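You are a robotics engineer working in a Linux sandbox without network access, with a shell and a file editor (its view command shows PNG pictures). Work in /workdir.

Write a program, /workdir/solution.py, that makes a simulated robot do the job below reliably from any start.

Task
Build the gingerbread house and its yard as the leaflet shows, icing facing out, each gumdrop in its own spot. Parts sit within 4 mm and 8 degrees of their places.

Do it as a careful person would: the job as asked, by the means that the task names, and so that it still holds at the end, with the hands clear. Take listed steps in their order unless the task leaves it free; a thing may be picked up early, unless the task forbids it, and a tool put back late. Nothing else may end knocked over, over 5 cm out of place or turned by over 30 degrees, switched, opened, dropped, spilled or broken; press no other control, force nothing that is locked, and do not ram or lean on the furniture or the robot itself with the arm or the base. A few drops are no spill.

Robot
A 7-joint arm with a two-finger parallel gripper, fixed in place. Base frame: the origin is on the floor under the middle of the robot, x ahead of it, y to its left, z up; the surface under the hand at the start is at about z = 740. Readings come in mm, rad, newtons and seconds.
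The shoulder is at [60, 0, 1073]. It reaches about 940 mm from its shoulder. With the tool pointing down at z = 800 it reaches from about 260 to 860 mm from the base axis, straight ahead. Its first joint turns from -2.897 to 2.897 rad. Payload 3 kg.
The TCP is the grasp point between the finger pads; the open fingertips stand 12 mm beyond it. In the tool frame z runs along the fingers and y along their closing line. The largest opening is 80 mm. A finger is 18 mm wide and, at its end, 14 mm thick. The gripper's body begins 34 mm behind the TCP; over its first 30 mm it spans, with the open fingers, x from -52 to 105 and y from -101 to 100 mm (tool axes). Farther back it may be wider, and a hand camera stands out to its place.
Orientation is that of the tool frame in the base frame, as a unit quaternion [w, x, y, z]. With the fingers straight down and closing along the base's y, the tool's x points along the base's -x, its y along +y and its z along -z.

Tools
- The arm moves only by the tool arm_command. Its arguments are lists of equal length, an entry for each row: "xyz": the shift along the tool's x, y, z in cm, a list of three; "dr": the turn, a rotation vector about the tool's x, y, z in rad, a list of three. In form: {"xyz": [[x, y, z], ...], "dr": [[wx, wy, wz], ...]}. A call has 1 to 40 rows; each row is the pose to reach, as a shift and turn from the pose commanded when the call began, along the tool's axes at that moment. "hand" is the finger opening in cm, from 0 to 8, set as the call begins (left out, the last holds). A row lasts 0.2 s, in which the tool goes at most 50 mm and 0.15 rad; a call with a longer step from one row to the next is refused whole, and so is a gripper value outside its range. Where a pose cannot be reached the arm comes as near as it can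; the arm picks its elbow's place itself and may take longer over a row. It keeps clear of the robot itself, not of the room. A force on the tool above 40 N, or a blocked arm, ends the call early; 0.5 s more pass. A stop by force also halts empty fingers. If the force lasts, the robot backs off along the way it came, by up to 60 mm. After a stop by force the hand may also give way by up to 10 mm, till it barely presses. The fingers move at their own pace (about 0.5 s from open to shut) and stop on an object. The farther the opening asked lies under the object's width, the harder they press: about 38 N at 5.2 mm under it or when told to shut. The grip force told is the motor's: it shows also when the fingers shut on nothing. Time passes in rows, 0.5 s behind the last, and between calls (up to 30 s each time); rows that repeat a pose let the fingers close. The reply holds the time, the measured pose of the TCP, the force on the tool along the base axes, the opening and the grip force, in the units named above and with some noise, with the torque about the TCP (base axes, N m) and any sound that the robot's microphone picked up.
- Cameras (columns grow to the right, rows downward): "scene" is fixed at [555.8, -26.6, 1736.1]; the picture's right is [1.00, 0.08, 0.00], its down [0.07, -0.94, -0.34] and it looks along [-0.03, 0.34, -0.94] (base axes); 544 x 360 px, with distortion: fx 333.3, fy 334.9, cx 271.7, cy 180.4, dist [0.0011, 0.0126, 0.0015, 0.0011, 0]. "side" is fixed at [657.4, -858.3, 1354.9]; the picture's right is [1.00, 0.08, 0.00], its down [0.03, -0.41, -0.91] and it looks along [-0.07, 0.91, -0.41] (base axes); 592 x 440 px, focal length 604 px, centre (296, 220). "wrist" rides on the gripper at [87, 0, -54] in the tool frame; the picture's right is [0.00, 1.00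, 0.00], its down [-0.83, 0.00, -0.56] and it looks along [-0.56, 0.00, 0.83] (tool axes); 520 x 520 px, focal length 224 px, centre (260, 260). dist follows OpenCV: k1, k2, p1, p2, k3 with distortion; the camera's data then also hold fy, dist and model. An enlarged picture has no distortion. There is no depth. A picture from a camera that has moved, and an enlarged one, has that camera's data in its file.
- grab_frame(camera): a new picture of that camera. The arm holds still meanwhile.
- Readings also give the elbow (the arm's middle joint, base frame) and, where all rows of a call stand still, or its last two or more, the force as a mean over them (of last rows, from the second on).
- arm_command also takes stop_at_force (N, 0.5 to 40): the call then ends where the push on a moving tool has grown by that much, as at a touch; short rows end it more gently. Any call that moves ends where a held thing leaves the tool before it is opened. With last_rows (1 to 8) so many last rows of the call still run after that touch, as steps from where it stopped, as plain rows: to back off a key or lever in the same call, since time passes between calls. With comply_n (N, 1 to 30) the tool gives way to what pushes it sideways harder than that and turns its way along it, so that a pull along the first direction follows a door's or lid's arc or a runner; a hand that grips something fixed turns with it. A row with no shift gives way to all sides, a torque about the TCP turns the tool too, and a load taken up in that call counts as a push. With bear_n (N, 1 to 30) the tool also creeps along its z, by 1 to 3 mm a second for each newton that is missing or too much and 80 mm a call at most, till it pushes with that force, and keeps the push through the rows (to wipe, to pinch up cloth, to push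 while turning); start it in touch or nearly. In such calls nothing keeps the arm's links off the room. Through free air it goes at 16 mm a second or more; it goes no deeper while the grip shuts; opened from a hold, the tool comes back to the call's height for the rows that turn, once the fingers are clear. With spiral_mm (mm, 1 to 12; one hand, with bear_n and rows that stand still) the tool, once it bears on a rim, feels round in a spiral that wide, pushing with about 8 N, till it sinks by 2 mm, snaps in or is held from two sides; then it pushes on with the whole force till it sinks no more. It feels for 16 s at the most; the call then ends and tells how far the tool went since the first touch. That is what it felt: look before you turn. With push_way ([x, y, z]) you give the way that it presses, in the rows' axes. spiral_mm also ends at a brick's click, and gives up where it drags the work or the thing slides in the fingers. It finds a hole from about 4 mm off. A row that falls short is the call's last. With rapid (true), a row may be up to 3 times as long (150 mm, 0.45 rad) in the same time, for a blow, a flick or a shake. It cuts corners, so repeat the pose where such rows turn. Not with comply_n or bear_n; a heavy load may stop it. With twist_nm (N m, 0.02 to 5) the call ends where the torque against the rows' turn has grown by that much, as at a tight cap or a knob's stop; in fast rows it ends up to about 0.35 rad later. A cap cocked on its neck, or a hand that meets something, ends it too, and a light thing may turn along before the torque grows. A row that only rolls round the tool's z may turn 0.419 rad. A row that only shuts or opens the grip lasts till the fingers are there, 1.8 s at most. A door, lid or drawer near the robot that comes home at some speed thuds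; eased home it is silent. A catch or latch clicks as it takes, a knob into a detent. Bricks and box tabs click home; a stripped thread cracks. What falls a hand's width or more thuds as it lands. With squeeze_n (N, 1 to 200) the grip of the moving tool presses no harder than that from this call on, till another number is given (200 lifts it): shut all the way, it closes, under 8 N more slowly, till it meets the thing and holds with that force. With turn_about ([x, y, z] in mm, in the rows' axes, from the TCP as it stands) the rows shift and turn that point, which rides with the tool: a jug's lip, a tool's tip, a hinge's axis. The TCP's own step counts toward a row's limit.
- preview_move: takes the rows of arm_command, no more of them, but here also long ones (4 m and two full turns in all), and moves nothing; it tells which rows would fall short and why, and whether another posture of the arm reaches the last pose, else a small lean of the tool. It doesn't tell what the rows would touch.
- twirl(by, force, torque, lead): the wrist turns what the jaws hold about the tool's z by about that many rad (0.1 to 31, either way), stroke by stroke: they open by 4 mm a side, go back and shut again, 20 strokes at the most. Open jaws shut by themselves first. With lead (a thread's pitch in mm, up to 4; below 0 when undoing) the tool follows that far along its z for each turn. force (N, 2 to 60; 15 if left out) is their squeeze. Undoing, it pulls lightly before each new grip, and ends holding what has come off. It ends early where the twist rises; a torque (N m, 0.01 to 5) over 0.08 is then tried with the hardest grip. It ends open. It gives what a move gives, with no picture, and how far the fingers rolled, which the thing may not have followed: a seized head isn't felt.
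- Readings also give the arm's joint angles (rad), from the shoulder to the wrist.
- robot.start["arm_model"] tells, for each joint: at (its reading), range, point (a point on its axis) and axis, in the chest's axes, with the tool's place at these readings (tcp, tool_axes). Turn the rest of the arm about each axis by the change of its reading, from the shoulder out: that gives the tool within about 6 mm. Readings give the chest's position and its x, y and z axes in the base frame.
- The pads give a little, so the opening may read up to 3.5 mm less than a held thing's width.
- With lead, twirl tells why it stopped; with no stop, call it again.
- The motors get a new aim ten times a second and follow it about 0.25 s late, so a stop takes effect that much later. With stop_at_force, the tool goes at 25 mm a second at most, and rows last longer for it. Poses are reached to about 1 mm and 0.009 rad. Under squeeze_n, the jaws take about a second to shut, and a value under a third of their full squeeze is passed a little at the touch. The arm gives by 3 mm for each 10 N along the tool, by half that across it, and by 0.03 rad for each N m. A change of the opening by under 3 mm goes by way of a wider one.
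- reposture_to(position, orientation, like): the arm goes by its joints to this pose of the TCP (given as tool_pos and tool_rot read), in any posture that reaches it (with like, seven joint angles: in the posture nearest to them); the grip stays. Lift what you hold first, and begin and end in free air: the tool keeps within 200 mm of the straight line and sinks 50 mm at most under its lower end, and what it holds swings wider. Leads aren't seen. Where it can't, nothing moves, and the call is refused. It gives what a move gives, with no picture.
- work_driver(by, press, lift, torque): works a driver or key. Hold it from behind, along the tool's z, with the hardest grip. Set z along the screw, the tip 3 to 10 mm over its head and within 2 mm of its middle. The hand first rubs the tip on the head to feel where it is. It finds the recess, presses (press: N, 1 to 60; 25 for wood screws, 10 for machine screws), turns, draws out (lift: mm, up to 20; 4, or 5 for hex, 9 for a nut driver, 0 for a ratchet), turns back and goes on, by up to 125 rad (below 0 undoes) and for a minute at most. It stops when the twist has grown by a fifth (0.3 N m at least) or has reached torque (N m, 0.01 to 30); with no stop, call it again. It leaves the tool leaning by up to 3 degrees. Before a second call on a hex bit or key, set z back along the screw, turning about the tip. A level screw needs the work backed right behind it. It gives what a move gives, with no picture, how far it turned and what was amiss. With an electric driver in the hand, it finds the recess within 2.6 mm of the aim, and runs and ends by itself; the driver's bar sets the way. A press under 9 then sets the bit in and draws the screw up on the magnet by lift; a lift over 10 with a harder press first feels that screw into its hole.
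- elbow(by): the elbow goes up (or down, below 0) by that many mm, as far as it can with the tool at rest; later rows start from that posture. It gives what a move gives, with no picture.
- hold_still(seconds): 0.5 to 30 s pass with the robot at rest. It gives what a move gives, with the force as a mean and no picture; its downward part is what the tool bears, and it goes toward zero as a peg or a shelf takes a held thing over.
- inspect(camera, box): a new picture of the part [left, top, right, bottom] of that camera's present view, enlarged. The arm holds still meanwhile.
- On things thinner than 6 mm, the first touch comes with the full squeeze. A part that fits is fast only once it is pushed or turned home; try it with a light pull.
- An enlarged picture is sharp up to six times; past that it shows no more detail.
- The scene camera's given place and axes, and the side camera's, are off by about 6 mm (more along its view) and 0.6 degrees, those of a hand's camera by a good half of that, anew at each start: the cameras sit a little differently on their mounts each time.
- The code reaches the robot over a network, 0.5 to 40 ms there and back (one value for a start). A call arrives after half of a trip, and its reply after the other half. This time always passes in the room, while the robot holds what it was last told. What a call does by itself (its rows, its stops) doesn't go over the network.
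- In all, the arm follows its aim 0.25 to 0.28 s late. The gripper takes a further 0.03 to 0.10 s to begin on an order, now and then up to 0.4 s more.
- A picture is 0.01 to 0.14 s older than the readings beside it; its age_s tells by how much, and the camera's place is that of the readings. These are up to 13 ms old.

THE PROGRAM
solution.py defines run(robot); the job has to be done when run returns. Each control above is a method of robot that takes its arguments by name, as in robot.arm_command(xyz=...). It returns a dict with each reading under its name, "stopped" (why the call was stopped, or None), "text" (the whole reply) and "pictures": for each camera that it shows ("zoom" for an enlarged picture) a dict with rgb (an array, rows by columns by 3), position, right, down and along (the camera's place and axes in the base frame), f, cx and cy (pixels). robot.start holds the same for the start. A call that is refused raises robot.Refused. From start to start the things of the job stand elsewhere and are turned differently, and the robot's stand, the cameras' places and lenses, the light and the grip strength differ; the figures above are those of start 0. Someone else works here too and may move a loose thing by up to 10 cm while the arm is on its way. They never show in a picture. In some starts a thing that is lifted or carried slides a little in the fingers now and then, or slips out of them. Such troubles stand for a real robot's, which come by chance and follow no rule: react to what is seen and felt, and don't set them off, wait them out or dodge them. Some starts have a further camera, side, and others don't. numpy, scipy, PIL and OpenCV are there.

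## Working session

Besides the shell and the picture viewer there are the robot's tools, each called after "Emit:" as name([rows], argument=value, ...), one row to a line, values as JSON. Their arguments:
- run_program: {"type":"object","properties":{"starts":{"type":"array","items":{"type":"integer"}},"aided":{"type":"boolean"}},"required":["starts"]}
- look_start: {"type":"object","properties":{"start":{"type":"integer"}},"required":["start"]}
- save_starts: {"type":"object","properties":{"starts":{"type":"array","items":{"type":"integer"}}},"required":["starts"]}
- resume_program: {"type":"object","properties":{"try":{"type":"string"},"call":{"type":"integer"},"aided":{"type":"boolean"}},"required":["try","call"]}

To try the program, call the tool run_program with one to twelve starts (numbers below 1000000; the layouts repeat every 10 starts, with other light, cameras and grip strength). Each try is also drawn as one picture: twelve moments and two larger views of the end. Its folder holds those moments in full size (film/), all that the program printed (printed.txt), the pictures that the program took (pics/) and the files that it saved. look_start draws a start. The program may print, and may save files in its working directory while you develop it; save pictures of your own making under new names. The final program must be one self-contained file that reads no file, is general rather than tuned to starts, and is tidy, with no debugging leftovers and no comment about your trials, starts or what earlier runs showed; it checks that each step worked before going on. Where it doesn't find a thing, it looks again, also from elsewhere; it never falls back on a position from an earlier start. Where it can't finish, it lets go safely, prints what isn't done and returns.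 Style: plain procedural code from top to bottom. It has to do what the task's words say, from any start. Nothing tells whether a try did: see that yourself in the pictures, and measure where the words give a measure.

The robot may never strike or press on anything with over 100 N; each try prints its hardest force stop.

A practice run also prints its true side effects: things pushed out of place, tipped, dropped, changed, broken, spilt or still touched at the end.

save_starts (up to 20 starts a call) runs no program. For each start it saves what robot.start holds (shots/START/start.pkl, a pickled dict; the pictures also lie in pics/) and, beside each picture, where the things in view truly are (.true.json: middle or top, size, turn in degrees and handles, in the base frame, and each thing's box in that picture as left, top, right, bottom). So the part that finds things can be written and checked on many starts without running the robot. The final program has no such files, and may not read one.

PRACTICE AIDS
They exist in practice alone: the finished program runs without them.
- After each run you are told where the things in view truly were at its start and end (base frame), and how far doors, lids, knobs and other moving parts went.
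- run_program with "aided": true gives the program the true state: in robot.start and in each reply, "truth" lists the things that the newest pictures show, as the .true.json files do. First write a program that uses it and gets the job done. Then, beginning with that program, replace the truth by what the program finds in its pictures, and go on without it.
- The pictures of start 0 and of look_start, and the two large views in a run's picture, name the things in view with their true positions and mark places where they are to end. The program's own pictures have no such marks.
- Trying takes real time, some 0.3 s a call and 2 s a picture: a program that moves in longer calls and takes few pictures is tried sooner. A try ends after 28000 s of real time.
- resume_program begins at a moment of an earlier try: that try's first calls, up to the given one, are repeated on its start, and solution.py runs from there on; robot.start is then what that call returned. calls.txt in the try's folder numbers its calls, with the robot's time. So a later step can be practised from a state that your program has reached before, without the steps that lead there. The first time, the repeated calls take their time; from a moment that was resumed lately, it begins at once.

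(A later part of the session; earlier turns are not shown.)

```bash
cd /workdir && cat src/3_move.py
```

```text
# ---------------------------------------------------------------- moving

ROW_MM = 42
ROW_DEGREES = 7.5
UPPER_ARM, LOWER_ARM, ELBOW_OFFSET, WRIST_OFFSET, TOOL_LENGTH = 327, 393, 84, 88, 207
CRUISE = 290    # height of the tool over the table on its way from place to place
MOST_TILT = 65  # degrees that the tool may lean


def note(cell, reply):
    w, x, y, z = reply["tool_rot"]
    cell.reply = reply
    cell.tool = as_pose(np.r_[reply["tool_pos"], Rotation.from_quat([x, y, z, w]).as_rotvec()])


def as_rows(start, poses):
    steps = np.array([as_step(inv(start) @ pose) for pose in poses])
    for before, turn in zip(steps[:, 3:], steps[1:, 3:]):
        other_way = turn - 2 * np.pi * unit(turn)
        if norm(other_way - before) < norm(turn - before):
            turn[:] = other_way
    return {"xyz": (steps[:, :3] / 10).tolist(), "dr": steps[:, 3:].tolist()}


def follow(cell, poses, **options):
    """Run through poses, one for each row.  Tells whether the arm got to the end without a stop."""
    poses = [cell.tool] + poses
    for k in range(1, len(poses), 40):
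        note(cell, cell.robot.arm_command(**as_rows(poses[k - 1], poses[k:k + 40]), **options))
        if cell.reply["stopped"]:
            return False
    return True


def line(start, goal, pace=ROW_MM):
    length, angle = apart(start, goal)
    count = int(max(length / pace, angle / ROW_DEGREES)) + 1
    return [start @ as_pose(as_step(inv(start) @ goal) * k / count) for k in range(1, count + 1)]


def go(cell, goal, pace=20):
    return follow(cell, line(cell.tool, goal, pace) + [goal])


def feel(cell, goal, force=5, pace=4):
    """Go slowly and stop at a touch."""
    return follow(cell, line(cell.tool, goal, pace) + [goal], stop_at_force=force)


def set_fingers(cell, opening):
    follow(cell, [cell.tool] * 3, hand=opening / 10)


def settle(cell, goal, rider, tolerance):
    """Correct the tool's pose until a frame that rides with it is where the goal has it, above all along its y."""
    for attempt in range(8):
        miss = moved(goal, rider[:3, 3]) - moved(cell.tool, rider[:3, 3])
        along, across, _ = (miss * [1, 1, 0]) @ (goal @ rider)[:3, :3]
        askew = apart(cell.tool, goal)[1] > 0.55
        if np.hypot(0.6 * along, across) < tolerance + 0.04 * attempt and abs(miss[2]) < 1 and not askew:
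            break
        if not feel(cell, goal if askew else frame(*miss * np.where(abs(miss) > 1.5, 1, 0.7)) @ cell.tool):
            return False
    return np.hypot(along, across) < 2


def to_polar(cell, tool, spin_near=None):
    """A tool pose as bearing, radius and height from the shoulder, two leans and a spin, angles in degrees."""
    x, y, z = tool[:3, 3] - cell.shoulder
    bearing = np.degrees(np.arctan2(y, x))
    turn = (frame(yaw=-bearing) @ tool @ frame(pitch=180))[:3, :3]
    aside, outward, spin = Rotation.from_matrix(turn).as_euler("XYZ", degrees=True)
    near = cell.easy_spin if spin_near is None else spin_near
    return np.array([bearing, np.hypot(x, y), z, aside, outward, (spin - near + 180) % 360 - 180 + near])


def from_polar(cell, polar):
    bearing, radius, z, aside, outward, spin = polar
    return (frame(*cell.shoulder, yaw=bearing) @ frame(radius, 0, z, roll=aside) @ frame(pitch=outward)
            @ frame(yaw=spin, pitch=180))


def aloft(cell, polar):
    return np.array([polar[0], np.clip(polar[1], 340, 720), cell.table + CRUISE - cell.shoulder[2], 0, 0, polar[5]])


def route(cell, goals):
    """The rows of a way that rises, swings round the robot and comes down to each of the goals in turn."""
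    stops = [to_polar(cell, cell.tool, -np.degrees(cell.reply["joint angles"][6]))]
    for goal in goals:
        stops += [aloft(cell, stops[-1]), aloft(cell, to_polar(cell, goal)), to_polar(cell, goal)]
    poses = []
    for start, end in zip(stops, stops[1:]):
        swing, outward, rise, *leans, spin = end - start
        length = norm([np.radians(swing) * max(start[1], end[1]), outward, rise])
        count = int(max(length / ROW_MM, (norm(leans) + abs(swing + spin)) / ROW_DEGREES)) + 1
        poses += [from_polar(cell, polar) for polar in np.linspace(start, end, count + 1)[1:]]
    return poses


def reachable(cell, goals):
    poses = route(cell, goals)
    stride = len(poses) // 30 + 1
    kept = [pose for k, pose in enumerate(poses) if k % stride == 0 or any(np.allclose(pose, g) for g in goals)]
    return "would fall short" not in cell.robot.preview_move(**as_rows(cell.tool, kept))


def raise_elbow(cell):
    """If the elbow has swung aside, rise to cruising height and bring it back over the arm."""
    if abs(cell.reply["joint angles"][2]) > 0.7:
        polar = aloft(cell, to_polar(cell, cell.tool))
        goal = from_polar(cell, polar)
        go(cell, goal, ROW_MM)
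        with contextlib.suppress(cell.robot.Refused):
            note(cell, cell.robot.reposture_to(
                position=goal[:3, 3].tolist(),
                orientation=np.roll(Rotation.from_matrix(goal[:3, :3]).as_quat(), 1).tolist(),
                like=np.radians([polar[0], 10, 0, 115, 0, 55, -polar[5]]).tolist()))


def travel(cell, goal, **options):
    """Go to a pose over the top of everything, and by feel where the hand comes down close to things.
    Tells whether the tool got there."""
    raise_elbow(cell)
    others = solids_but(cell, carried_by(cell, "hand"))
    tight = [height for height in range(0, 100, 20) if gap(whole_hand(raised(goal, height), 40)[2:], others) < 14]
    over = raised(goal, max(tight) + 20) if tight else goal
    poses = route(cell, [over])
    if not follow(cell, poses[:-1] + line(poses[-2], over, ROW_MM / 3) + [over], **options):
        return False
    if tight and not feel(cell, goal):
        return False
    length, angle = apart(cell.tool, goal)
    return length < 15 and angle < 4


def tilt_of(tool):
    return np.degrees(np.arccos(np.clip(-tool[2, 2], -1, 1)))


def wrist_of(cell, tool):
    """The axes of the forearm at the wrist for a tool pose, with the elbow up."""
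    back, flange = -tool[:3, 2], moved(tool, (0, 0, -TOOL_LENGTH))
    wrist, left = flange, np.cross([0, 0, 1], flange - cell.shoulder)
    for _ in range(4):
        reach = wrist - cell.shoulder
        along = min((reach @ reach + UPPER_ARM ** 2 - LOWER_ARM ** 2) / (2 * norm(reach)), UPPER_ARM)
        elbow = cell.shoulder + along * unit(reach) + np.sqrt(UPPER_ARM ** 2 - along ** 2) * unit(np.cross(reach, left))
        axis = unit(elbow - wrist + ELBOW_OFFSET * unit(np.cross(wrist - elbow, left)))
        hinge = unit(np.cross(back, axis))
        hinge = hinge if hinge @ left > 0 else -hinge
        wrist = flange + WRIST_OFFSET * np.cross(back, hinge)
    return np.vstack([np.c_[axis, np.cross(hinge, axis), hinge, wrist], [0, 0, 0, 1]])


def strain(cell, tool):
    """How near a pose takes the arm to the ends of its reach, to a straight wrist and to the ends of its turn."""
    wrist = wrist_of(cell, tool)
    stretch, hand = norm(wrist[:3, 3] - cell.shoulder), inv(wrist) @ tool
    bend = np.degrees(np.arctan2(-hand[1, 2], -hand[0, 2]))
    spin = (np.degrees(np.arctan2(-hand[2, 0], hand[2, 1])) - cell.easy_spin + 180) % 360 - 180
    if stretch > 718:
        return np.inf
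    return norm(np.maximum(0, [(stretch - 660) / 20, (300 - stretch) / 20, (20 - bend) / 16, (abs(spin) - 130) / 15])) ** 2
```

```bash
cd /workdir && cat src/4_find.py
```

```text
# ---------------------------------------------------------------- keeping track of things

ENOUGH = 0.47   # share of a thing's edges that has to be found in a picture


def put(cell, name, carrier, pose):
    cell.things[name] = carrier, pose if carrier is None else inv(pose_of(cell, carrier)) @ pose


def members_of(cell, name):
    return [(shape_of(name), np.eye(4))] + [(shape_of(part), cell.things[part][1]) for part in carried_by(cell, name)]


def points_of(cell, name):
    return np.vstack([moved(pose_of(cell, name) @ at, shape.points) for shape, at in members_of(cell, name)])


def measure(cell, name, views, span, play=None, guess=None):
    """Fit a thing, with all that it carries, to views."""
    others = solids_but(cell, [name] + carried_by(cell, name))
    return fit(views, members_of(cell, name), pose_of(cell, name) if guess is None else guess, others, span, play)


def track(cell, name, views):
    """Update the place of a thing that stands on the table.  Tells whether it is still about where it was."""
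    shape = shape_of(name)
    pose, share = measure(cell, name, views, freedoms(5, 5, yaw=0 if shape.turned else 200 / shape.high[0]))
    if share > ENOUGH:
        put(cell, name, None, pose)
    return share > ENOUGH


def viewpoint(cell, point, spin=0):
    """A pose at cruising height from which the hand camera sees a point past the fingers."""
    polar = to_polar(cell, frame(*point, pitch=180))
    polar[5] = spin
    beside = from_polar(cell, polar) @ frame(x=70)
    return from_polar(cell, aloft(cell, to_polar(cell, beside)))


def wide_views(cell, views):
    """The views given, then new ones, first from here and then from all over the table."""
    yield from list(views)
    for radius, swing in [(None, None)] + list(itertools.product((560, 340), (-35, 35, 0, -75, 75))):
        if radius:
            travel(cell, from_polar(cell, aloft(cell, [cell.ahead + swing, radius, 0, 0, 0, 0])))
        for take in (overview, look):
            views.append(take(cell))
            yield views[-1]


def confirm(cell, name, guess):
    """Look closely at a guessed place and measure the thing there.  Tells whether it is that thing."""
    put(cell, name, None, guess)
    travel(cell, viewpoint(cell, guess[:3, 3]))
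    points = points_of(cell, name)
    view = look(cell, np.vstack([points + shift for shift in ring(50, 50, 0)]))
    others = solids_but(cell, [name] + carried_by(cell, name))
    score, guess = next(guesses(view, name, guess[:3, 3], 12 * PATTERNS[name][1], others))
    shape = shape_of(name)
    span = freedoms(9, 9, yaw=0 if shape.turned else np.clip(400 / shape.high[0], 5, 25))
    play = span + freedoms(z=5, roll=1, pitch=1) * (name == "leaflet" or not cell.calibrated)
    flips = (0, 180) if name in STANDS else (0, 60, 120) if name == "chimney" else (0,)
    pose, share = max((measure(cell, name, [view], span, play, guess @ frame(yaw=flip)) for flip in flips),
                      key=lambda result: result[1])
    put(cell, name, None, pose)
    return score > PATTERNS[name][0] - 0.15 and share > ENOUGH


def seek(cell, name, views):
    """Find a thing anywhere on the table."""
    level = cell.table + (PLATE if name in STANDS else 0)
    for view in wide_views(cell, views):
        for score, guess in guesses(view, name, (0, 0, level), 1100, solids_but(cell, [name] + carried_by(cell, name))):
            if score > PATTERNS[name][0] and confirm(cell, name, guess):
                return
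    raise RuntimeError(f"the {name} was not found")


def seek_again(cell, name):
    """Find a thing that has been moved.  A half-empty rack can look alike from both ends, so a rack is taken
    to have turned the shorter way."""
    before = pose_of(cell, name)
    if not confirm(cell, name, before):
        seek(cell, name, [])
    if name in RACKS and apart(before, pose_of(cell, name))[1] > 90:
        put(cell, name, None, pose_of(cell, name) @ frame(yaw=180))


def calibrate(cell):
    """Measure the hand camera's mount and the table's height from views of the board from all round."""
    board, tools, views = upright(pose_of(cell, "board")), [], []
    for spin, lean, away in ((-90, 10, 290), (-20, -40, 260), (45, 5, 300), (110, -40, 280), (180, 0, 270)):
        polar = to_polar(cell, board @ frame(pitch=180))
        polar[5] = spin
        tool = from_polar(cell, polar) @ frame(pitch=-lean)
        go(cell, tool @ frame(*-moved(cell.mount, (0, -0.15 * away, away))), ROW_MM)
        follow(cell, [cell.tool] * 2)
        tools.append(cell.tool)
        views.append(look(cell, points_of(cell, "board")))
    points = SHAPES["board"].points
    for span in (freedoms(12, 12, yaw=2), freedoms()):
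        fits = [measure(cell, "board", [view], span, freedoms(5, 5, 5, 1, 1, 1)) for view in views]
        seen = [(view, tool, project(view, moved(pose, points)))
                for view, tool, (pose, share) in zip(views, tools, fits) if share > ENOUGH]
        if len(seen) < 4:
            raise RuntimeError("the board could not be measured")

        def misfit(values):
            put(cell, "board", None, board @ frame(*values[6:]))
            for view, tool in zip(views, tools):
                view.pose = tool @ cell.mount @ frame(*values[:6])
            return np.ravel([project(view, points_of(cell, "board")) - pixels for view, _, pixels in seen])

        best = least_squares(misfit, np.zeros(10), loss="soft_l1", f_scale=0.5).x
        misfit(best)
    cell.mount = cell.mount @ frame(*best[:6])
    cell.table = pose_of(cell, "board")[2, 3] - PLATE
    cell.calibrated = True


def survey(cell):
    views = []
    seek(cell, "board", views)
    calibrate(cell)
    for rack in RACKS:
        cell.things.update({name: (rack, at) for name, (_, holder, at, _) in PARTS.items() if holder == rack})
        seek(cell, rack, views)
    for name in ["leaflet"] + [name for name in PARTS if name not in cell.things]:
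        seek(cell, name, views)
```

```bash
cd /workdir && cat src/4_stray.py
```

```text
# ---------------------------------------------------------------- finding a part that has fallen

ICED = "gable", "wall", "door", "roof"
NEARBY = 130    # how far round a point a part is sought at a time


def views_round(cell, point, reach):
    views = []
    for spin in (-90, 0, 90, 180):
        travel(cell, viewpoint(cell, point, spin), hand=4)
        views.append(look(cell, point + ring(2 * reach, 2 * reach, 0)))
    return views


def track_surroundings(cell, point, views):
    """Update the stands near a point, and the parts in the racks, which a falling part can tip in their slots."""
    for stand in STANDS:
        if norm(pose_of(cell, stand)[:3, 3] - point) < 1.2 * NEARBY and not track(cell, stand, views):
            seek_again(cell, stand)
    for name, (_, rack, slot, _) in PARTS.items():
        if rack and name in carried_by(cell, rack) and name not in cell.strays:
            upright_pose = pose_of(cell, rack) @ slot
            if norm(upright_pose[:3, 3] - point) < NEARBY:
                pose, share = measure(cell, name, views, freedoms(y=1.5, roll=9), guess=upright_pose)
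                put(cell, name, rack, pose if share > ENOUGH and apart(pose, upright_pose)[1] > 2 else upright_pose)


def foreground(cell, name, view):
    """How likely each pixel is to show a lost part: it is no bare table or stand, no known thing, and no part
    of what reaches out of the picture, as the floor does."""
    bare, known = likeness(view, "table"), covered_by(view, solids_but(cell, [name, *STANDS]) + view.hand)
    for stand in STANDS:
        top = covered_by(view, [(SHAPES[stand], pose_of(cell, stand) @ np.diag([1, 1, 0, 1]))])
        known |= covered_by(view, [(SHAPES[stand], pose_of(cell, stand))]) & ~top
        bare[top] = likeness(view, "snow" if stand == "board" else "wood")[top]
    odd = np.maximum(1 - bare, likeness(view, "cream")) if kind_of(name) == "fence" else 1 - bare
    odd = ndimage.grey_opening(ndimage.grey_closing(odd, 3), 5)
    blobs = ndimage.label(ndimage.binary_opening((odd > 0.8) & ~known, iterations=6))[0]
    outer = np.isin(blobs, np.r_[blobs[8], blobs[-9], blobs[:, 8], blobs[:, -9]]) & (blobs > 0)
    return cv2.GaussianBlur(np.where(known, 0.6 * odd, odd * ~outer), (0, 0), 2)


def silhouette_fits(cell, name, views, point):
    """Scores and poses round a point at which a part matches the foreground of all views, by a random descent."""
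    masks, shape = [foreground(cell, name, view) for view in views], shape_of(name)
    random, middle, count = np.random.default_rng(0), (shape.low + shape.high) / 2, 600
    cloud = random.uniform(shape.low - 8, shape.high + 8, (4000, 3)) * [1, shape.turned, 1]
    depth = distance(shape, cloud)
    inner, outer = cloud[abs(depth + 2) < 1][:60] - middle, cloud[abs(depth - 6) < 2][:60] - middle

    def filled(places):
        return np.mean([sample(mask, project(view, places), 0.3) for mask, view in zip(masks, views)], axis=(0, 2))

    places = random.uniform((-NEARBY, -NEARBY, 0), (NEARBY, NEARBY, 60), (30000, 3)) + [*point[:2], cell.table]
    places = places[np.argsort(-filled(places[:, None] + 0.3 * inner[:10]))[:count]]
    turns, scores = Rotation.random(count, random).as_matrix(), np.full(count, -9.0)
    for stride in np.geomspace(30, 1, 400):
        steps = random.normal(0, stride, (count, 6)) * (random.random((count, 6)) < 0.4)
        new_places = places + steps[:, :3] / 2
        new_turns = Rotation.from_rotvec(steps[:, 3:] / norm(shape.high - shape.low)).as_matrix() @ turns
        body, halo = (points @ new_turns.transpose(0, 2, 1) + new_places[:, None] for points in (inner, outer))
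        unsupported = abs(body[..., 2].min(1) - cell.table - 11) - 9
        new_scores = filled(body) - 0.6 * filled(halo) - 0.02 * unsupported.clip(0)
        better = new_scores > scores
        places[better], turns[better], scores[better] = new_places[better], new_turns[better], new_scores[better]
    while scores.max() > 0.25:
        best = scores.argmax()
        pose = as_pose(np.r_[places[best], Rotation.from_matrix(turns[best]).as_rotvec()])
        for flip in (0, 180):
            yield scores[best], pose @ frame(pitch=flip) @ frame(*-middle)
        scores[(norm(places - places[best], axis=1) < 10) & (abs(turns[:, :, 2] @ pose[:3, 2]) > 0.95)] = 0


def icing_vote(name, pose, views):
    """Above 0 if the views show white lines on a cookie's front or none on its back, else below."""
    shape, vote = shape_of(name), 0
    face = np.random.default_rng(0).uniform(shape.low, shape.high, (1500, 3)) * [1, 0, 1]
    face = moved(pose, face[distance(shape, face) < -2])
    for view in views:
        facing = unit(face[0] - view.pose[:3, 3]) @ pose[:3, 1]
        lines = view.rgb[..., 2] / (ndimage.grey_opening(view.rgb[..., 2], 11) + 4)
        white = sample(lines, project(view, face - 4 * np.sign(facing) * pose[:3, 1])[None]) > 1.4
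        vote += facing ** 3 * np.clip(white.mean() / 0.05 - 1, -1, 1)
    return vote


def fit_freely(cell, name, views, guess):
    shape = shape_of(name)
    middle = frame(*(shape.points.min(0) + shape.points.max(0)) / 2)
    pose, others, turn = guess @ middle, solids_but(cell, [name]), 250 / norm(shape.high - shape.low)
    spin = 0 if shape.turned else turn
    for span in (freedoms(3, 3, 3), freedoms(0, 0, 0, 2 * turn, 2 * turn, 2 * spin), freedoms(2, 2, 2)):
        pose, share = fit(views, [(shape, inv(middle))], pose, others, span, freedoms(3, 3, 3, turn, turn, spin))
    return pose @ inv(middle), share


def overlap(cell, name, pose):
    """The share of a part at a pose that would lie inside another thing.  On edge, it may stand in a slot."""
    shape = shape_of(name)
    core = moved(pose, shape.points * [0.5 if shape.turned else 0.9, 0, 0.9] + [0, 0, 0.1 * shape.points[:, 2].mean()])
    on_edge = abs(pose[2, 2]) > 0.9 if shape.turned else abs(pose[2, 1]) < 0.4
    if on_edge and core[:, 2].min() > cell.table + PLATE - TAB - 2:
        core = core[core[:, 2] > min(cell.table + PLATE, np.median(core[:, 2]))]
    return max(np.mean(distance(other, moved(inv(at @ other.at), core)) < -1) for other, at in solids_but(cell, [name]))


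def in_sight(cell, name, pose, views):
    """The share of a part at a pose that the views would show."""
    points, shown = moved(pose, shape_of(name).points), []
    for view in views:
        framed = (abs(project(view, points) / view.rgb.shape[1::-1] - 0.5) < 0.5).all(1)
        shown.append(framed & ~hidden(points, view.pose[:3, 3], view.hand + solids_but(cell, [name, *STANDS])))
    return np.mean(shown)


def at_rest(cell, name, pose):
    """A pose that is nearly flat or upright, made exactly so and set on the table or stand that it nearly touches."""
    points, up = shape_of(name).points, pose[:3, :3] @ nearest_axis(pose[2, :3])
    if up[2] < 0.998:
        return pose
    middle = frame(*moved(pose, points).mean(0))
    pose = middle @ as_pose(np.r_[0, 0, 0, np.cross(up, [0, 0, 1])]) @ inv(middle) @ pose
    over = (moved(pose, points)[:, 2].min() - cell.table + PLATE / 2) % PLATE - PLATE / 2
    return raised(pose, -over) if abs(over) < 2 else pose


def locate(cell, name, views, point, likely):
    """The pose of a lost part in views round a point, or None.  Of poses that look alike, the one turned least
    from the first of the likely poses is taken, unless the icing says otherwise."""
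    found = (pair for pair in silhouette_fits(cell, name, views, point) if overlap(cell, name, pair[1]) < 0.4)
    best, merit = None, 0
    for score, guess in list(itertools.islice(found, 16)) + [(0.5, pose) for pose in likely]:
        pose, share = fit_freely(cell, name, views, guess)
        if share > 0.4:
            pose, share = fit_freely(cell, name, views, pose)
        if (share + max(score, 0.6) > 1.15 and score + share > merit and overlap(cell, name, pose) < 0.15
                and in_sight(cell, name, pose, views) > 0.4):
            best, merit = pose, score + share
    if best is None:
        return None
    if shape_of(name).turned:
        return best @ frame(yaw=np.degrees(np.arctan2(-best[2, 0], best[2, 1])))
    alike = [best, best @ frame(z=ROOF, pitch=180)] if kind_of(name) == "roof" else [best]
    alike += [pose @ frame(yaw=180) for pose in alike]
    best = min(alike, key=lambda pose: apart(pose, likely[0])[1])
    return best @ frame(yaw=180) if kind_of(name) in ICED and icing_vote(name, best, views) < -0.7 else best


def misplacement(name, pose, place):
    """How far a part at a pose stands out of the room that it would fill at a place."""
    return distance(shape_of(name), moved(inv(place) @ pose, shape_of(name).points)).max()


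def find_stray(cell, name):
    """Find a part that is not where it should be, first there and then farther off.  Tells whether it turns out
    to sit in its place on the board."""
    _, rack, slot, place = PARTS[name]
    last = pose_of(cell, name)
    del cell.things[name]
    cell.strays.discard(name)
    for x, y in [(0, 0)] + arc(0, 0, 1.7 * NEARBY, 0, 315, 8):
        point = np.array([last[0, 3] + x, last[1, 3] + y, cell.table + PLATE])
        views = views_round(cell, point, NEARBY)
        track_surroundings(cell, point, views)
        pose = locate(cell, name, views, point, [last] + ([pose_of(cell, rack) @ slot] if rack else []))
        if pose is not None:
            break
    else:
        raise RuntimeError(f"the {name} is lost")
    pose = at_rest(cell, name, pose)
    in_place = misplacement(name, pose, pose_of(cell, "board") @ place) < 2.5
    if in_place:
        cell.things[name] = "board", place
    elif rack and max(apart(pose, pose_of(cell, rack) @ slot)) < 2:
        cell.things[name] = rack, slot
    else:
        put(cell, name, None, pose)
        if rack or pose[2, 2] < 0.999:
            cell.strays.add(name)
    return in_place
```

```bash
cd /workdir && cat src/5_build.py
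```

```text
# ---------------------------------------------------------------- choosing a grip

FACES, EDGES, ANY = (0, 180), (90, 270), range(0, 360, 30)

# kind: ways to hold it, the best first, each with the grasp point, the hand's turns there and the width
HOLDS = {
    "gable": [(frame(z=80), FACES, 7)],
    "wall": [(frame(z=43), FACES, 7)],
    "door": [(frame(0, y, 20), EDGES, 30) for y in (-7, -9)],
    "gumdrop": [(frame(z=z), ANY, 18.5) for z in (19.5, 21.5)],
    "roof": [(frame(z=ROOF - depth), FACES, 7) for depth in (16, 4)],
    "chimney": [(frame(z=32), FACES, 22), (frame(z=30), EDGES, 32)],
    "forked tree": [(frame(z=48), FACES, 7)],
    "pointed tree": [(frame(x, 0, z), FACES, 7) for x, z in ((0, 78), (0, 80), (5, 80), (-5, 80))],
    "stick": [(frame(z=38), ANY, 10)],
    "fence": [(frame(z=19), FACES, 7), (frame(z=17), EDGES, 60)],
}
# kind: further ways to hold it when it has fallen
STRAY_HOLDS = {
    "gable": [(frame(z=92), FACES, 7)],
    "wall": [(frame(x, 0, 45), FACES, 7) for x in (32, -32)],
    "door": [(frame(z=34), FACES, 7)],
    "gumdrop": [(frame(z=11), EDGES, 18.5)],
    "roof": [(frame(x, 0, ROOF - 4), FACES, 7) for x in (52, -52)],
    "stick": [(frame(z=z), EDGES, 10) for z in (2, 20)],
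}
# kind: lines (x, z, x, z) across its outline along which it can be pinched when it lies flat, also mirrored
PINCHES = {
    "gable": [(-30, -11, 30, -11), (67.8, 46.2, 63.2, 50.8)],
    "wall": [(-26, -11, 26, -11), (0, -TAB, 0, 53.6), (15, -TAB, 15, 53.6)],
    "door": [(-14.7, 23, 14.7, 23), (-14.7, 5, 14.7, 5), (0, -TAB, 0, 42.5), (14.7, 0, -6.9, 40.8)],
    "forked tree": [(-23.8, 36.5, 23.8, 36.5), (-18, -11, 18, -11), (0, -TAB, 0, 63.5), (29.7, 0, -23.8, 35.9)],
    "pointed tree": [(-23.8, 36.5, 23.8, 36.5), (-14.8, 64, 14.8, 64), (-29.7, 1, 29.7, 1), (29.7, 0, -23.8, 35.9),
                     (23.8, 35.9, -14.8, 63.5)],
    "fence": [(-29.8, 5, 29.8, 5), (0, -TAB, 0, 30)],
}
# kind: the turns about its upright axis under which it looks the same
SAME = {"gumdrop": ANY, "stick": ANY, "chimney": FACES, "fence": FACES, "forked tree": FACES, "pointed tree": FACES}
# kind: the heights over its place at which it has to enter something narrow
GATES = {"gumdrop": (5,), "roof": (), "chimney": (), "pointed tree": (64, 36)}
CLEARING = frame(95, -55)   # a stretch of the board that stays empty
FLOORS = ("board", frame(75, -35)), ("house rack", frame(0, 85)), ("house rack", frame(0, -85))


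def rest_for(name):
    _, rack, slot, _ = PARTS[name]
    return (rack, slot) if rack else ("board", CLEARING)


def likenesses(cell, name):
    """The turns under which a part looks the same."""
    turns = [frame(yaw=turn) for turn in SAME.get(kind_of(name), (0,))]
    if kind_of(name) == "stick" and name in cell.strays:
        turns += [turn @ frame(z=40, pitch=180) for turn in turns]
    return turns


def make_spot(carrier, at, after, gates, final=False, stray=False, cost=0):
    """A spot is a part's pose on a carrier as it is let go and afterward, and the heights over that at which
    it has to enter something narrow."""
    return SimpleNamespace(carrier=carrier, at=at, after=after, gates=gates, final=final, stray=stray, cost=cost)


def final_spots(cell, name):
    """A part's place.  The second roof is let go steeper than it will lie, to leave room for a finger at the ridge."""
    kind, _, _, place = PARTS[name]
    poses = [place @ turn for turn in likenesses(cell, name)]
    if kind == "roof" and "roof" in map(kind_of, cell.done):
        poses = [place @ frame(0, 3.5, 1.5, roll=15) @ frame(y=-3.5)]
    return [make_spot("board", pose, place, GATES.get(kind, (TAB,)), final=True) for pose in poses]


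def standing_spots(cell, name):
    """Where a part can stand to be gripped anew.  A wall that lay flat is held by its top and its tab,
    so it has to stand on its side in a gable's slot."""
    carrier, rest = rest_for(name)
    gates, spots = (TAB,) if carrier in RACKS else (), []
    if not np.allclose(rest, cell.things[name][1]):
        spots += [make_spot(carrier, rest @ turn, rest, gates) for turn in likenesses(cell, name)]
    backward = rest @ frame(yaw=180)
    if kind_of(name) not in SAME and not np.allclose(backward, cell.things[name][1]):
        spots.append(make_spot(carrier, backward, backward, gates, stray=True, cost=6))
    for yaw, pitch in itertools.product(FACES, (90, -90)) if kind_of(name) == "wall" else ():
        pose = rest_for("back gable")[1] @ frame(z=30.8, yaw=yaw, pitch=pitch) @ frame(z=-26.8)
        spots.append(make_spot(carrier, pose, pose, gates, stray=True, cost=30))
    return spots


def lying_spots(cell, name):
    """Where a part can be laid flat so that the next grip can stand it up."""
    shape, spots = shape_of(name), []
    flat = frame(z=shape.high[1], roll=np.copysign(90, pose_of(cell, name)[2, 1])) @ frame(z=-shape.high[2] / 2)
    for (carrier, middle), yaw in itertools.product(FLOORS, range(0, 360, 45)):
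        pose = middle @ frame(yaw=yaw) @ flat
        then = SimpleNamespace(**{**vars(cell), "things": {**cell.things, name: (carrier, pose)}, "strays": {name}})
        way_down = [(shape, raised(pose_of(then, name), height)) for height in range(0, 80, 10)]
        if gap(way_down, solids_but(then, [name, carrier])) > 5:
            onward = final_spots(then, name) + standing_spots(then, name)
            plan = next(plans_for(then, name, holds_on(then, name), onward), None)
            if plan:
                spots.append(make_spot(carrier, pose, pose, (), stray=True, cost=plan.cost))
    return spots


def crowding(cell, name, tool, width, opening):
    """The cost of the hand's nearness to other things at a pose, and on its ways there with and without the part."""
    cost = 0
    hands = [whole_hand(backed(tool, distance), opening) for distance in range(0, 49, 8)]
    hands += [whole_hand(raised(tool, height), width) for height in range(4, 53, 6)]
    hands[0] += [(shape, wrist_of(cell, tool)) for shape in FOREARM]
    others = solids_but(cell, [name])
    for pieces, least, ample in ((slice(2), 0.2, 2.5), (slice(2, None), 2, 12)):
        solids = [piece for hand in hands for piece in hand[pieces]]
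        lowest = min(moved(pose, shape.points)[:, 2].min() for shape, pose in solids)
        room = min(gap(solids, others), lowest - cell.table)
        if room <= least:
            return np.inf
        cost += 4 * max(0, (ample - room) / (ample - least)) ** 2
    return cost


def effort(cell, name, tool, width, opening, known):
    """The cost of a pose of the hand.  A pose near one that has failed costs more."""
    key = opening, *tool.round(2).flat
    if key not in known:
        cost = strain(cell, tool) + 2 * sum(max(apart(tool, failed)) < 15 for failed in cell.failed)
        known[key] = cost + crowding(cell, name, tool, width, opening) if cost < 50 else np.inf
    return known[key]


def opening_for(width):
    return min(width + 14, 80)


def pinches(kind):
    for x0, z0, x1, z1 in PINCHES.get(kind, ()):
        for side in (1, -1) if x0 + x1 else (1,):
            slope = np.degrees(np.arctan2(z0 - z1, side * (x1 - x0)))
            yield frame(side * (x0 + x1) / 2, 0, (z0 + z1) / 2, pitch=slope), EDGES, np.hypot(x1 - x0, z1 - z0)


def shallow_grips(grip, up):
    """A grip drawn back until only the lower corners of the pads reach under the grasp point, with its cost."""
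    slant, _, down = nearest_axis(up - up @ grip[:3, 1] * grip[:3, 1]) @ grip[:3, :3]
    for bite in (7, 4.2, 2.6) if down < -0.4 else ():
        x = (9.25 - 0.7 * bite) * np.clip(3 * slant, -1, 1)
        yield 6 - bite / 2, grip @ frame(x, 0, (9.25 * abs(slant) - x * slant - bite) / down - 12)


def holds_on(cell, name):
    """Cost, grip and width of each way to hold a part; a grip is the tool's pose in the part's axes.  A part that
    has fallen may be held from any side, and so shallowly that the fingers clear what it lies on."""
    kind, pose, stray = kind_of(name), pose_of(cell, name), name in cell.strays
    holds, leans = HOLDS[kind], range(-50, 51, 10)
    if stray:
        holds, leans = holds + STRAY_HOLDS.get(kind, []) + list(pinches(kind)), range(-180, 180, 10)
    for rank, (point, turns, width) in enumerate(holds):
        for yaw, lean in itertools.product(turns, leans):
            full = point @ frame(yaw=yaw, pitch=lean, roll=180)
            if tilt_of(pose @ full) > MOST_TILT:
                continue
            for cost, grip in [(0, full), *(shallow_grips(full, pose[2, :3]) if stray else ())]:
                if not stray or gap(whole_hand(grip, width + 4), [(SHAPES[kind], np.eye(4))]) > 0:
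                    yield cost + 3 * min(rank, 2) + (tilt_of(pose @ grip) / 25) ** 2, grip, width


def make_plan(cell, name, hold, spot, known):
    """A hold and a spot, with the tool's poses where the part is taken and let go, and the whole cost."""
    cost, grip, width = hold
    release = min(width + (4 if kind_of(name) == "roof" else 8), 80)
    tools = [pose_of(cell, spot.carrier) @ spot.at @ grip]
    if tilt_of(tools[0]) > MOST_TILT:
        return None
    if cell.things[name][0] != "hand":
        tools.insert(0, pose_of(cell, name) @ grip)
        cost += effort(cell, name, tools[0], width, opening_for(width), known)
    if cost < np.inf:
        cost += effort(cell, name, tools[-1], width, release, known)
    if cost == np.inf:
        return None
    cost += spot.cost + abs(to_polar(cell, tools[0])[5] - to_polar(cell, tools[-1])[5]) / 500
    return SimpleNamespace(**{**vars(spot), "cost": cost}, name=name, grip=grip, width=width, release=release,
                           tools=tools, lost=False, sure=False)


def plans_for(cell, name, holds, spots):
    """The plans that leave the hand room, the best first.  They are worked out only as far as they are asked for."""
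    known, ready = {}, []
    for hold, spot in sorted(itertools.product(holds, spots), key=lambda pair: pair[0][0] + pair[1].cost):
        while ready and ready[0].cost <= hold[0] + spot.cost:
            yield ready.pop(0)
        plan = make_plan(cell, name, hold, spot, known)
        if plan:
            ready = sorted(ready + [plan], key=lambda each: each.cost)
    yield from ready


def choose(cell, name, holds, *kinds_of_spots):
    """The best plan that the arm can carry out, with the first kind of spots that has one, or None."""
    raise_elbow(cell)
    holds = list(holds)
    for spots in kinds_of_spots:
        for plan in itertools.islice(plans_for(cell, name, holds, spots(cell, name)), 40):
            if reachable(cell, plan.tools):
                return plan
    return None


# ---------------------------------------------------------------- picking

def holding(cell):
    return cell.reply["width"] > 2.5


def between_pads(change):
    """The part of a change of pose, in the tool's axes, that the flat pads leave free."""
    return as_pose(as_step(change) * [1, 0, 1, 0, 1, 0])


def grasp(cell, plan):
    """Close the fingers on a part.  Tells whether they hold it; if not, its place is measured anew."""
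    name = plan.name
    stand = cell.things[name][0] or name
    if not travel(cell, backed(plan.tools[0], 60), hand=opening_for(plan.width) / 10):
        cell.failed.append(plan.tools[0])
        return False
    if name not in cell.strays and not track(cell, stand, [look(cell, points_of(cell, stand))]):
        seek_again(cell, stand)
        return False
    goal = pose_of(cell, name) @ plan.grip
    go(cell, backed(goal, 42))
    if feel(cell, goal) or apart(cell.tool, goal)[0] < 3.5:
        settle(cell, goal, np.eye(4), 0.7)
        cell.gripped = between_pads(inv(cell.tool) @ goal) @ inv(plan.grip)
        set_fingers(cell, 0)
        if abs(cell.reply["width"] - plan.width + 1) < 2 + plan.width / 8:
            return True
        set_fingers(cell, opening_for(plan.width))
    go(cell, backed(cell.tool, 60))
    cell.failed.append(goal)
    find_stray(cell, name)
    return False


def make_room(cell, name):
    """Draw a rack a little aside, by a part that stands in it, if that lets the hand take a part to its place.
    Tells whether there was such a way."""
    for handle, way in itertools.product(("left roof", "left stick"), ((1, 0), (-1, 0), (0, -1), (0, 1))):
        rack = PARTS[handle][1]
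        if cell.things[handle][0] != rack or rack in cell.drawn:
            continue
        before = pose_of(cell, rack)
        shift = frame(*30 * before[:3, :2] @ way)
        put(cell, rack, None, shift @ before)
        helps = (gap([(SHAPES[rack], shift @ before)], solids_but(cell, [rack] + carried_by(cell, rack))) > 3
                 and choose(cell, name, holds_on(cell, name), final_spots))
        put(cell, rack, None, before)
        plan = helps and choose(cell, handle, holds_on(cell, handle), final_spots)
        if not plan:
            continue
        if grasp(cell, plan):
            cell.drawn.append(rack)
            feel(cell, shift @ cell.tool, 12, 2)
            set_fingers(cell, opening_for(plan.width))
            go(cell, raised(cell.tool, 60))
            put(cell, rack, None, shift @ before)
            seek_again(cell, rack)
        return True
    return False


def pick(cell, name):
    """Take a part from where it stands.  Returns the plan for it."""
    for _ in range(6):
        plan = choose(cell, name, holds_on(cell, name), final_spots)
        if plan is None and name not in cell.strays and make_room(cell, name):
            continue
        plan = plan or choose(cell, name, holds_on(cell, name), standing_spots, lying_spots)
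        if plan is None:
            break
        if grasp(cell, plan):
            cell.things[name] = "hand", cell.gripped
            follow(cell, [raised(cell.tool, height) for height in (2, 4, 7, 10, 14, 22, 35, 50, 60, 60)])
            return plan
    raise RuntimeError(f"the {name} could not be picked up")


def measure_held(cell, name, view):
    """Measure the part in the hand, which may have slid or turned between the pads.  It is taken to be as it was
    gripped or last seen; the larger a slide, the better it has to explain the picture.  Tells whether it was seen."""
    held, others = cell.things[name][1], solids_but(cell, [name])

    def fit_from(slide, span, play):
        return fit([view], [(shape_of(name), held)], cell.tool @ slide, others, span, play, (1, 0, 1))

    first, last = (fit_from(slide, freedoms(), freedoms(0.2, 0.3, 0.2, 0.2, 0.1, 0.3))
                   for slide in (cell.gripped @ inv(held), np.eye(4)))
    best, merit = first if first[1] > last[1] - 0.04 else last
    seen = merit > ENOUGH
    depth = int(12 - moved(held, shape_of(name).points)[:, 2].min())
    for x, z, pitch in sorted(itertools.product((-7, 0, 7), range(-7, depth + 3, 7), range(-32, 33, 8)), key=norm):
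        if merit > 0.95 - 0.045 * np.sqrt(norm([x, z, pitch])):
            break
        pose, share = fit_from(frame(x, 0, z, pitch=pitch), freedoms(4, 0, 4, pitch=4.5),
                               freedoms(1, 0.3, 1, 0.2, 1, 0.3))
        shift, turn = apart(cell.tool, pose)
        doubt = 0.045 * np.sqrt(np.hypot(shift, turn)) + 0.02 * np.clip(turn - 1, 0, 3)
        if share - doubt > merit and share > 0.6:
            best, merit, seen = pose, share - doubt, True
    if seen:
        cell.things[name] = "hand", between_pads(inv(cell.tool) @ best) @ held
    return seen


def look_at_held(cell, plan):
    """Measure the held part unless other parts hide it.  Returns the view and whether the plan still suits."""
    points = points_of(cell, plan.name)
    view = look(cell, np.vstack([points, points + 15 * cell.tool[:3, 2]]))
    parts = solids_but(cell, [plan.name] + list(STANDS))
    seen = holding(cell) and (hidden(points, view.pose[:3, 3], parts).mean() > 0.1
                              or measure_held(cell, plan.name, view))
    shift, turn = apart(np.eye(4), cell.things[plan.name][1] @ plan.grip)
    return view, seen and shift < 4 and turn < 4


# ---------------------------------------------------------------- placing

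# kind: the height over its place at which it arrives, and how it is held aside on the way down past the gables
HOVER = {"door": 135, "wall": 110, "pointed tree": 100}
ASIDE = {"door": frame(y=-10), "wall": frame(yaw=18)}
# shifts of the part that are tried in turn where it does not go in, a few at each attempt
NUDGES = [((0, 0), (0, 0), (0, 0.9), (0, -0.9)), ((0, 0), (1.5, 0), (-1.5, 0), (0, 1.7), (0, -1.7)),
          ((0, 0.5), (0, -0.5), (3, 0), (-3, 0))]


def look_at_work(cell, plan):
    """Measure the held part and what it is to be set on.  Tells whether the plan still suits them."""
    close, suits = look_at_held(cell, plan)
    plan.lost = not (track(cell, plan.carrier, [close, look(cell, points_of(cell, plan.carrier))]) or plan.sure)
    return suits and not plan.lost


def aim(cell, plan, height, offset=np.eye(4)):
    """The tool's pose with the held part at a height over its spot."""
    return raised(pose_of(cell, plan.carrier) @ plan.at @ offset, height) @ inv(cell.things[plan.name][1])


def height_left(cell, plan):
    return pose_of(cell, plan.name)[2, 3] - (pose_of(cell, plan.carrier) @ plan.at)[2, 3]


def enter(cell, plan, gate, nudge):
    """Bring the held part over a narrow opening and a little way into it."""
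    if feel(cell, aim(cell, plan, gate + 5, nudge)):
        if settle(cell, aim(cell, plan, gate + 2, nudge), cell.things[plan.name][1], 0.3):
            feel(cell, raised(cell.tool, gate - 4.5 - height_left(cell, plan)), 5, 2)
            if gate - 3 < height_left(cell, plan) < gate - 0.6:
                feel(cell, raised(cell.tool, -5), 9, 1.5)
    return height_left(cell, plan) < gate - 3


def push_home(cell, plan, force):
    """Lower the held part until it bears on something."""
    for _ in range(3):
        free = feel(cell, raised(cell.tool, -max(height_left(cell, plan), 0) - 1.5 - 0.3 * force), force, 1.5)
        if height_left(cell, plan) < 1 and (not free or cell.reply["ft_force"][2] > 2):
            return


def seat(cell, plan, nudges):
    """Work the held part into its spot by feel.  Tells whether it sits there."""
    gates = plan.gates
    feel(cell, aim(cell, plan, max(gates, default=8) + 12))
    if not look_at_work(cell, plan):
        return False
    for nudge in nudges:
        if not gates:
            settle(cell, aim(cell, plan, 5), cell.things[plan.name][1], 0.4)
        if all(enter(cell, plan, gate, frame(*nudge)) for gate in gates):
            push_home(cell, plan, 7 if gates else 2.5)
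        if abs(height_left(cell, plan)) < 1.6:
            return holding(cell)
        if not look_at_work(cell, plan):
            return False
        if abs(height_left(cell, plan)) < (4 if TAB in gates else 2.5):
            return True
        go(cell, raised(cell.tool, max(max(gates, default=0) + 6 - height_left(cell, plan), 4)), 4)
    return False


def bring_down(cell, plan, nudges):
    """Carry the held part over its spot and seat it.  Tells whether it sits there; if not, it is lifted again."""
    kind = kind_of(plan.name) if plan.final else None
    hover, aside = HOVER.get(kind, 45), ASIDE.get(kind, np.eye(4))
    going = travel(cell, aim(cell, plan, hover, aside)) and look_at_work(cell, plan)
    if going and kind in ASIDE:
        going = (settle(cell, aim(cell, plan, hover - 30, aside), cell.things[plan.name][1], 0.4)
                 and feel(cell, aim(cell, plan, 40, aside)) and feel(cell, aim(cell, plan, 40), 10))
    if going and seat(cell, plan, nudges):
        return True
    if kind in ASIDE and height_left(cell, plan) < 45:
        go(cell, raised(cell.tool, 40 - height_left(cell, plan)), 4)
        go(cell, aim(cell, plan, 40, aside), 4)
    go(cell, raised(cell.tool, max(hover - height_left(cell, plan), 0)), 6)
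    return False


def place(cell, plan):
    """Set the held part in a spot and let it go.  Returns the plan followed, or None if the part fell.
    A part that will not go into its place is stood where it can be gripped anew."""
    name, suits, sought = plan.name, look_at_held(cell, plan)[1], []
    for attempt in range(8):
        if not holding(cell):
            return None
        if attempt or not suits:
            order = (final_spots, standing_spots) if attempt < 4 else (standing_spots, final_spots)
            plan = choose(cell, name, [(0, inv(cell.things[name][1]), plan.width)], *order, lying_spots)
        if plan is None:
            raise RuntimeError(f"the hand has no room to set the {name} down")
        plan.sure = plan.carrier in sought
        if bring_down(cell, plan, NUDGES[attempt % len(NUDGES)]):
            break
        cell.failed.append(plan.tools[-1])
        if plan.lost:
            seek_again(cell, plan.carrier)
            sought.append(plan.carrier)
    else:
        raise RuntimeError(f"the {name} does not go in")
    set_fingers(cell, plan.release)
    cell.things[name] = plan.carrier, plan.after
    cell.strays = cell.strays | {name} if plan.stray else cell.strays - {name}
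    if kind_of(name) == "roof":
        go(cell, cell.tool @ frame(z=-32), 3)
    go(cell, backed(cell.tool, 50), 10)
    return plan


def let_go(cell):
    """Lower what the hand still holds onto its resting place, let go of it at the touch, and rise."""
    for name in carried_by(cell, "hand") if holding(cell) else ():
        carrier, rest = rest_for(name)
        goal = min((pose_of(cell, carrier) @ rest @ frame(yaw=turn) @ inv(cell.things[name][1]) for turn in FACES),
                   key=lambda tool: strain(cell, tool))
        if tilt_of(goal) > MOST_TILT:
            goal = frame(*goal[:3, 3] - cell.tool[:3, 3]) @ cell.tool
        travel(cell, raised(goal, 130))
        feel(cell, goal)
        set_fingers(cell, opening_for(cell.reply["width"]))
        go(cell, backed(cell.tool, 50), 10)
    go(cell, from_polar(cell, aloft(cell, to_polar(cell, cell.tool))))


# ---------------------------------------------------------------- the job

def stands_right(cell, name, views):
    pose, share = measure(cell, name, views, freedoms(2, 2, roll=3), freedoms(1, 1, 0.5, 2, 1, 1))
    shift, turn = apart(pose_of(cell, name), pose)
    return share > ENOUGH and shift < 4 and turn < 8


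def verify(cell, name):
    """Look, if need be from several sides, whether a part stands where it was let go."""
    carrier, views = cell.things[name][0], []
    for spin in (None, 0, 90, 180, -90):
        if spin is not None:
            travel(cell, viewpoint(cell, pose_of(cell, name)[:3, 3], spin))
        views.append(look(cell, points_of(cell, carrier)))
        if track(cell, carrier, views) and stands_right(cell, name, views):
            return True
    return False


def install(cell, name):
    for _ in range(8):
        plan = place(cell, pick(cell, name))
        in_place = plan.final if plan and verify(cell, name) else find_stray(cell, name)
        if in_place:
            cell.done.append(name)
            return
    raise RuntimeError(f"the {name} could not be set in its place")


def build_order(cell):
    """The leaflet's order.  Of the two roofs, the one nearer the robot comes first."""
    order, robot = list(PARTS), moved(inv(pose_of(cell, "board")), cell.shoulder)
    first = order.index("left roof")
    order[first:first + 2] = sorted(order[first:first + 2], key=lambda name: norm(PARTS[name][3][:3, 3] - robot))
    return order


def look_over(cell):
    """Check the finished work from all sides and put right what has shifted.  The roofs hide the walls."""
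    views = views_round(cell, pose_of(cell, "board")[:3, 3], 150)
    if not track(cell, "board", views):
        seek_again(cell, "board")
        views = views_round(cell, pose_of(cell, "board")[:3, 3], 150)
    for name in [name for name in cell.done if kind_of(name) != "wall" and not stands_right(cell, name, views)]:
        cell.done.remove(name)
        if find_stray(cell, name):
            cell.done.append(name)
        else:
            install(cell, name)


def run(robot):
    start, arm = robot.start, robot.start["arm_model"]
    cell = SimpleNamespace(robot=robot, things={}, strays=set(), done=[], drawn=[], failed=[], table=740,
                           calibrated=False, gripped=None, easy_spin=-np.degrees(np.mean(arm["range"][6])),
                           shoulder=np.add(start["chest position"], arm["point"][0] @ np.array(start["chest axes"])))
    note(cell, start)
    cell.mount = inv(cell.tool) @ camera_pose(start["pictures"]["wrist"])
    cell.ahead = to_polar(cell, cell.tool)[0]
    try:
        survey(cell)
        for name in build_order(cell):
            install(cell, name)
        look_over(cell)
    except (RuntimeError, robot.Refused) as trouble:
        with contextlib.suppress(robot.Refused):
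            let_go(cell)
        print(f"Stopped: {trouble}.  Not in place: {', '.join(name for name in PARTS if name not in cell.done)}.")
    else:
        print("The house and its yard are built.")
```

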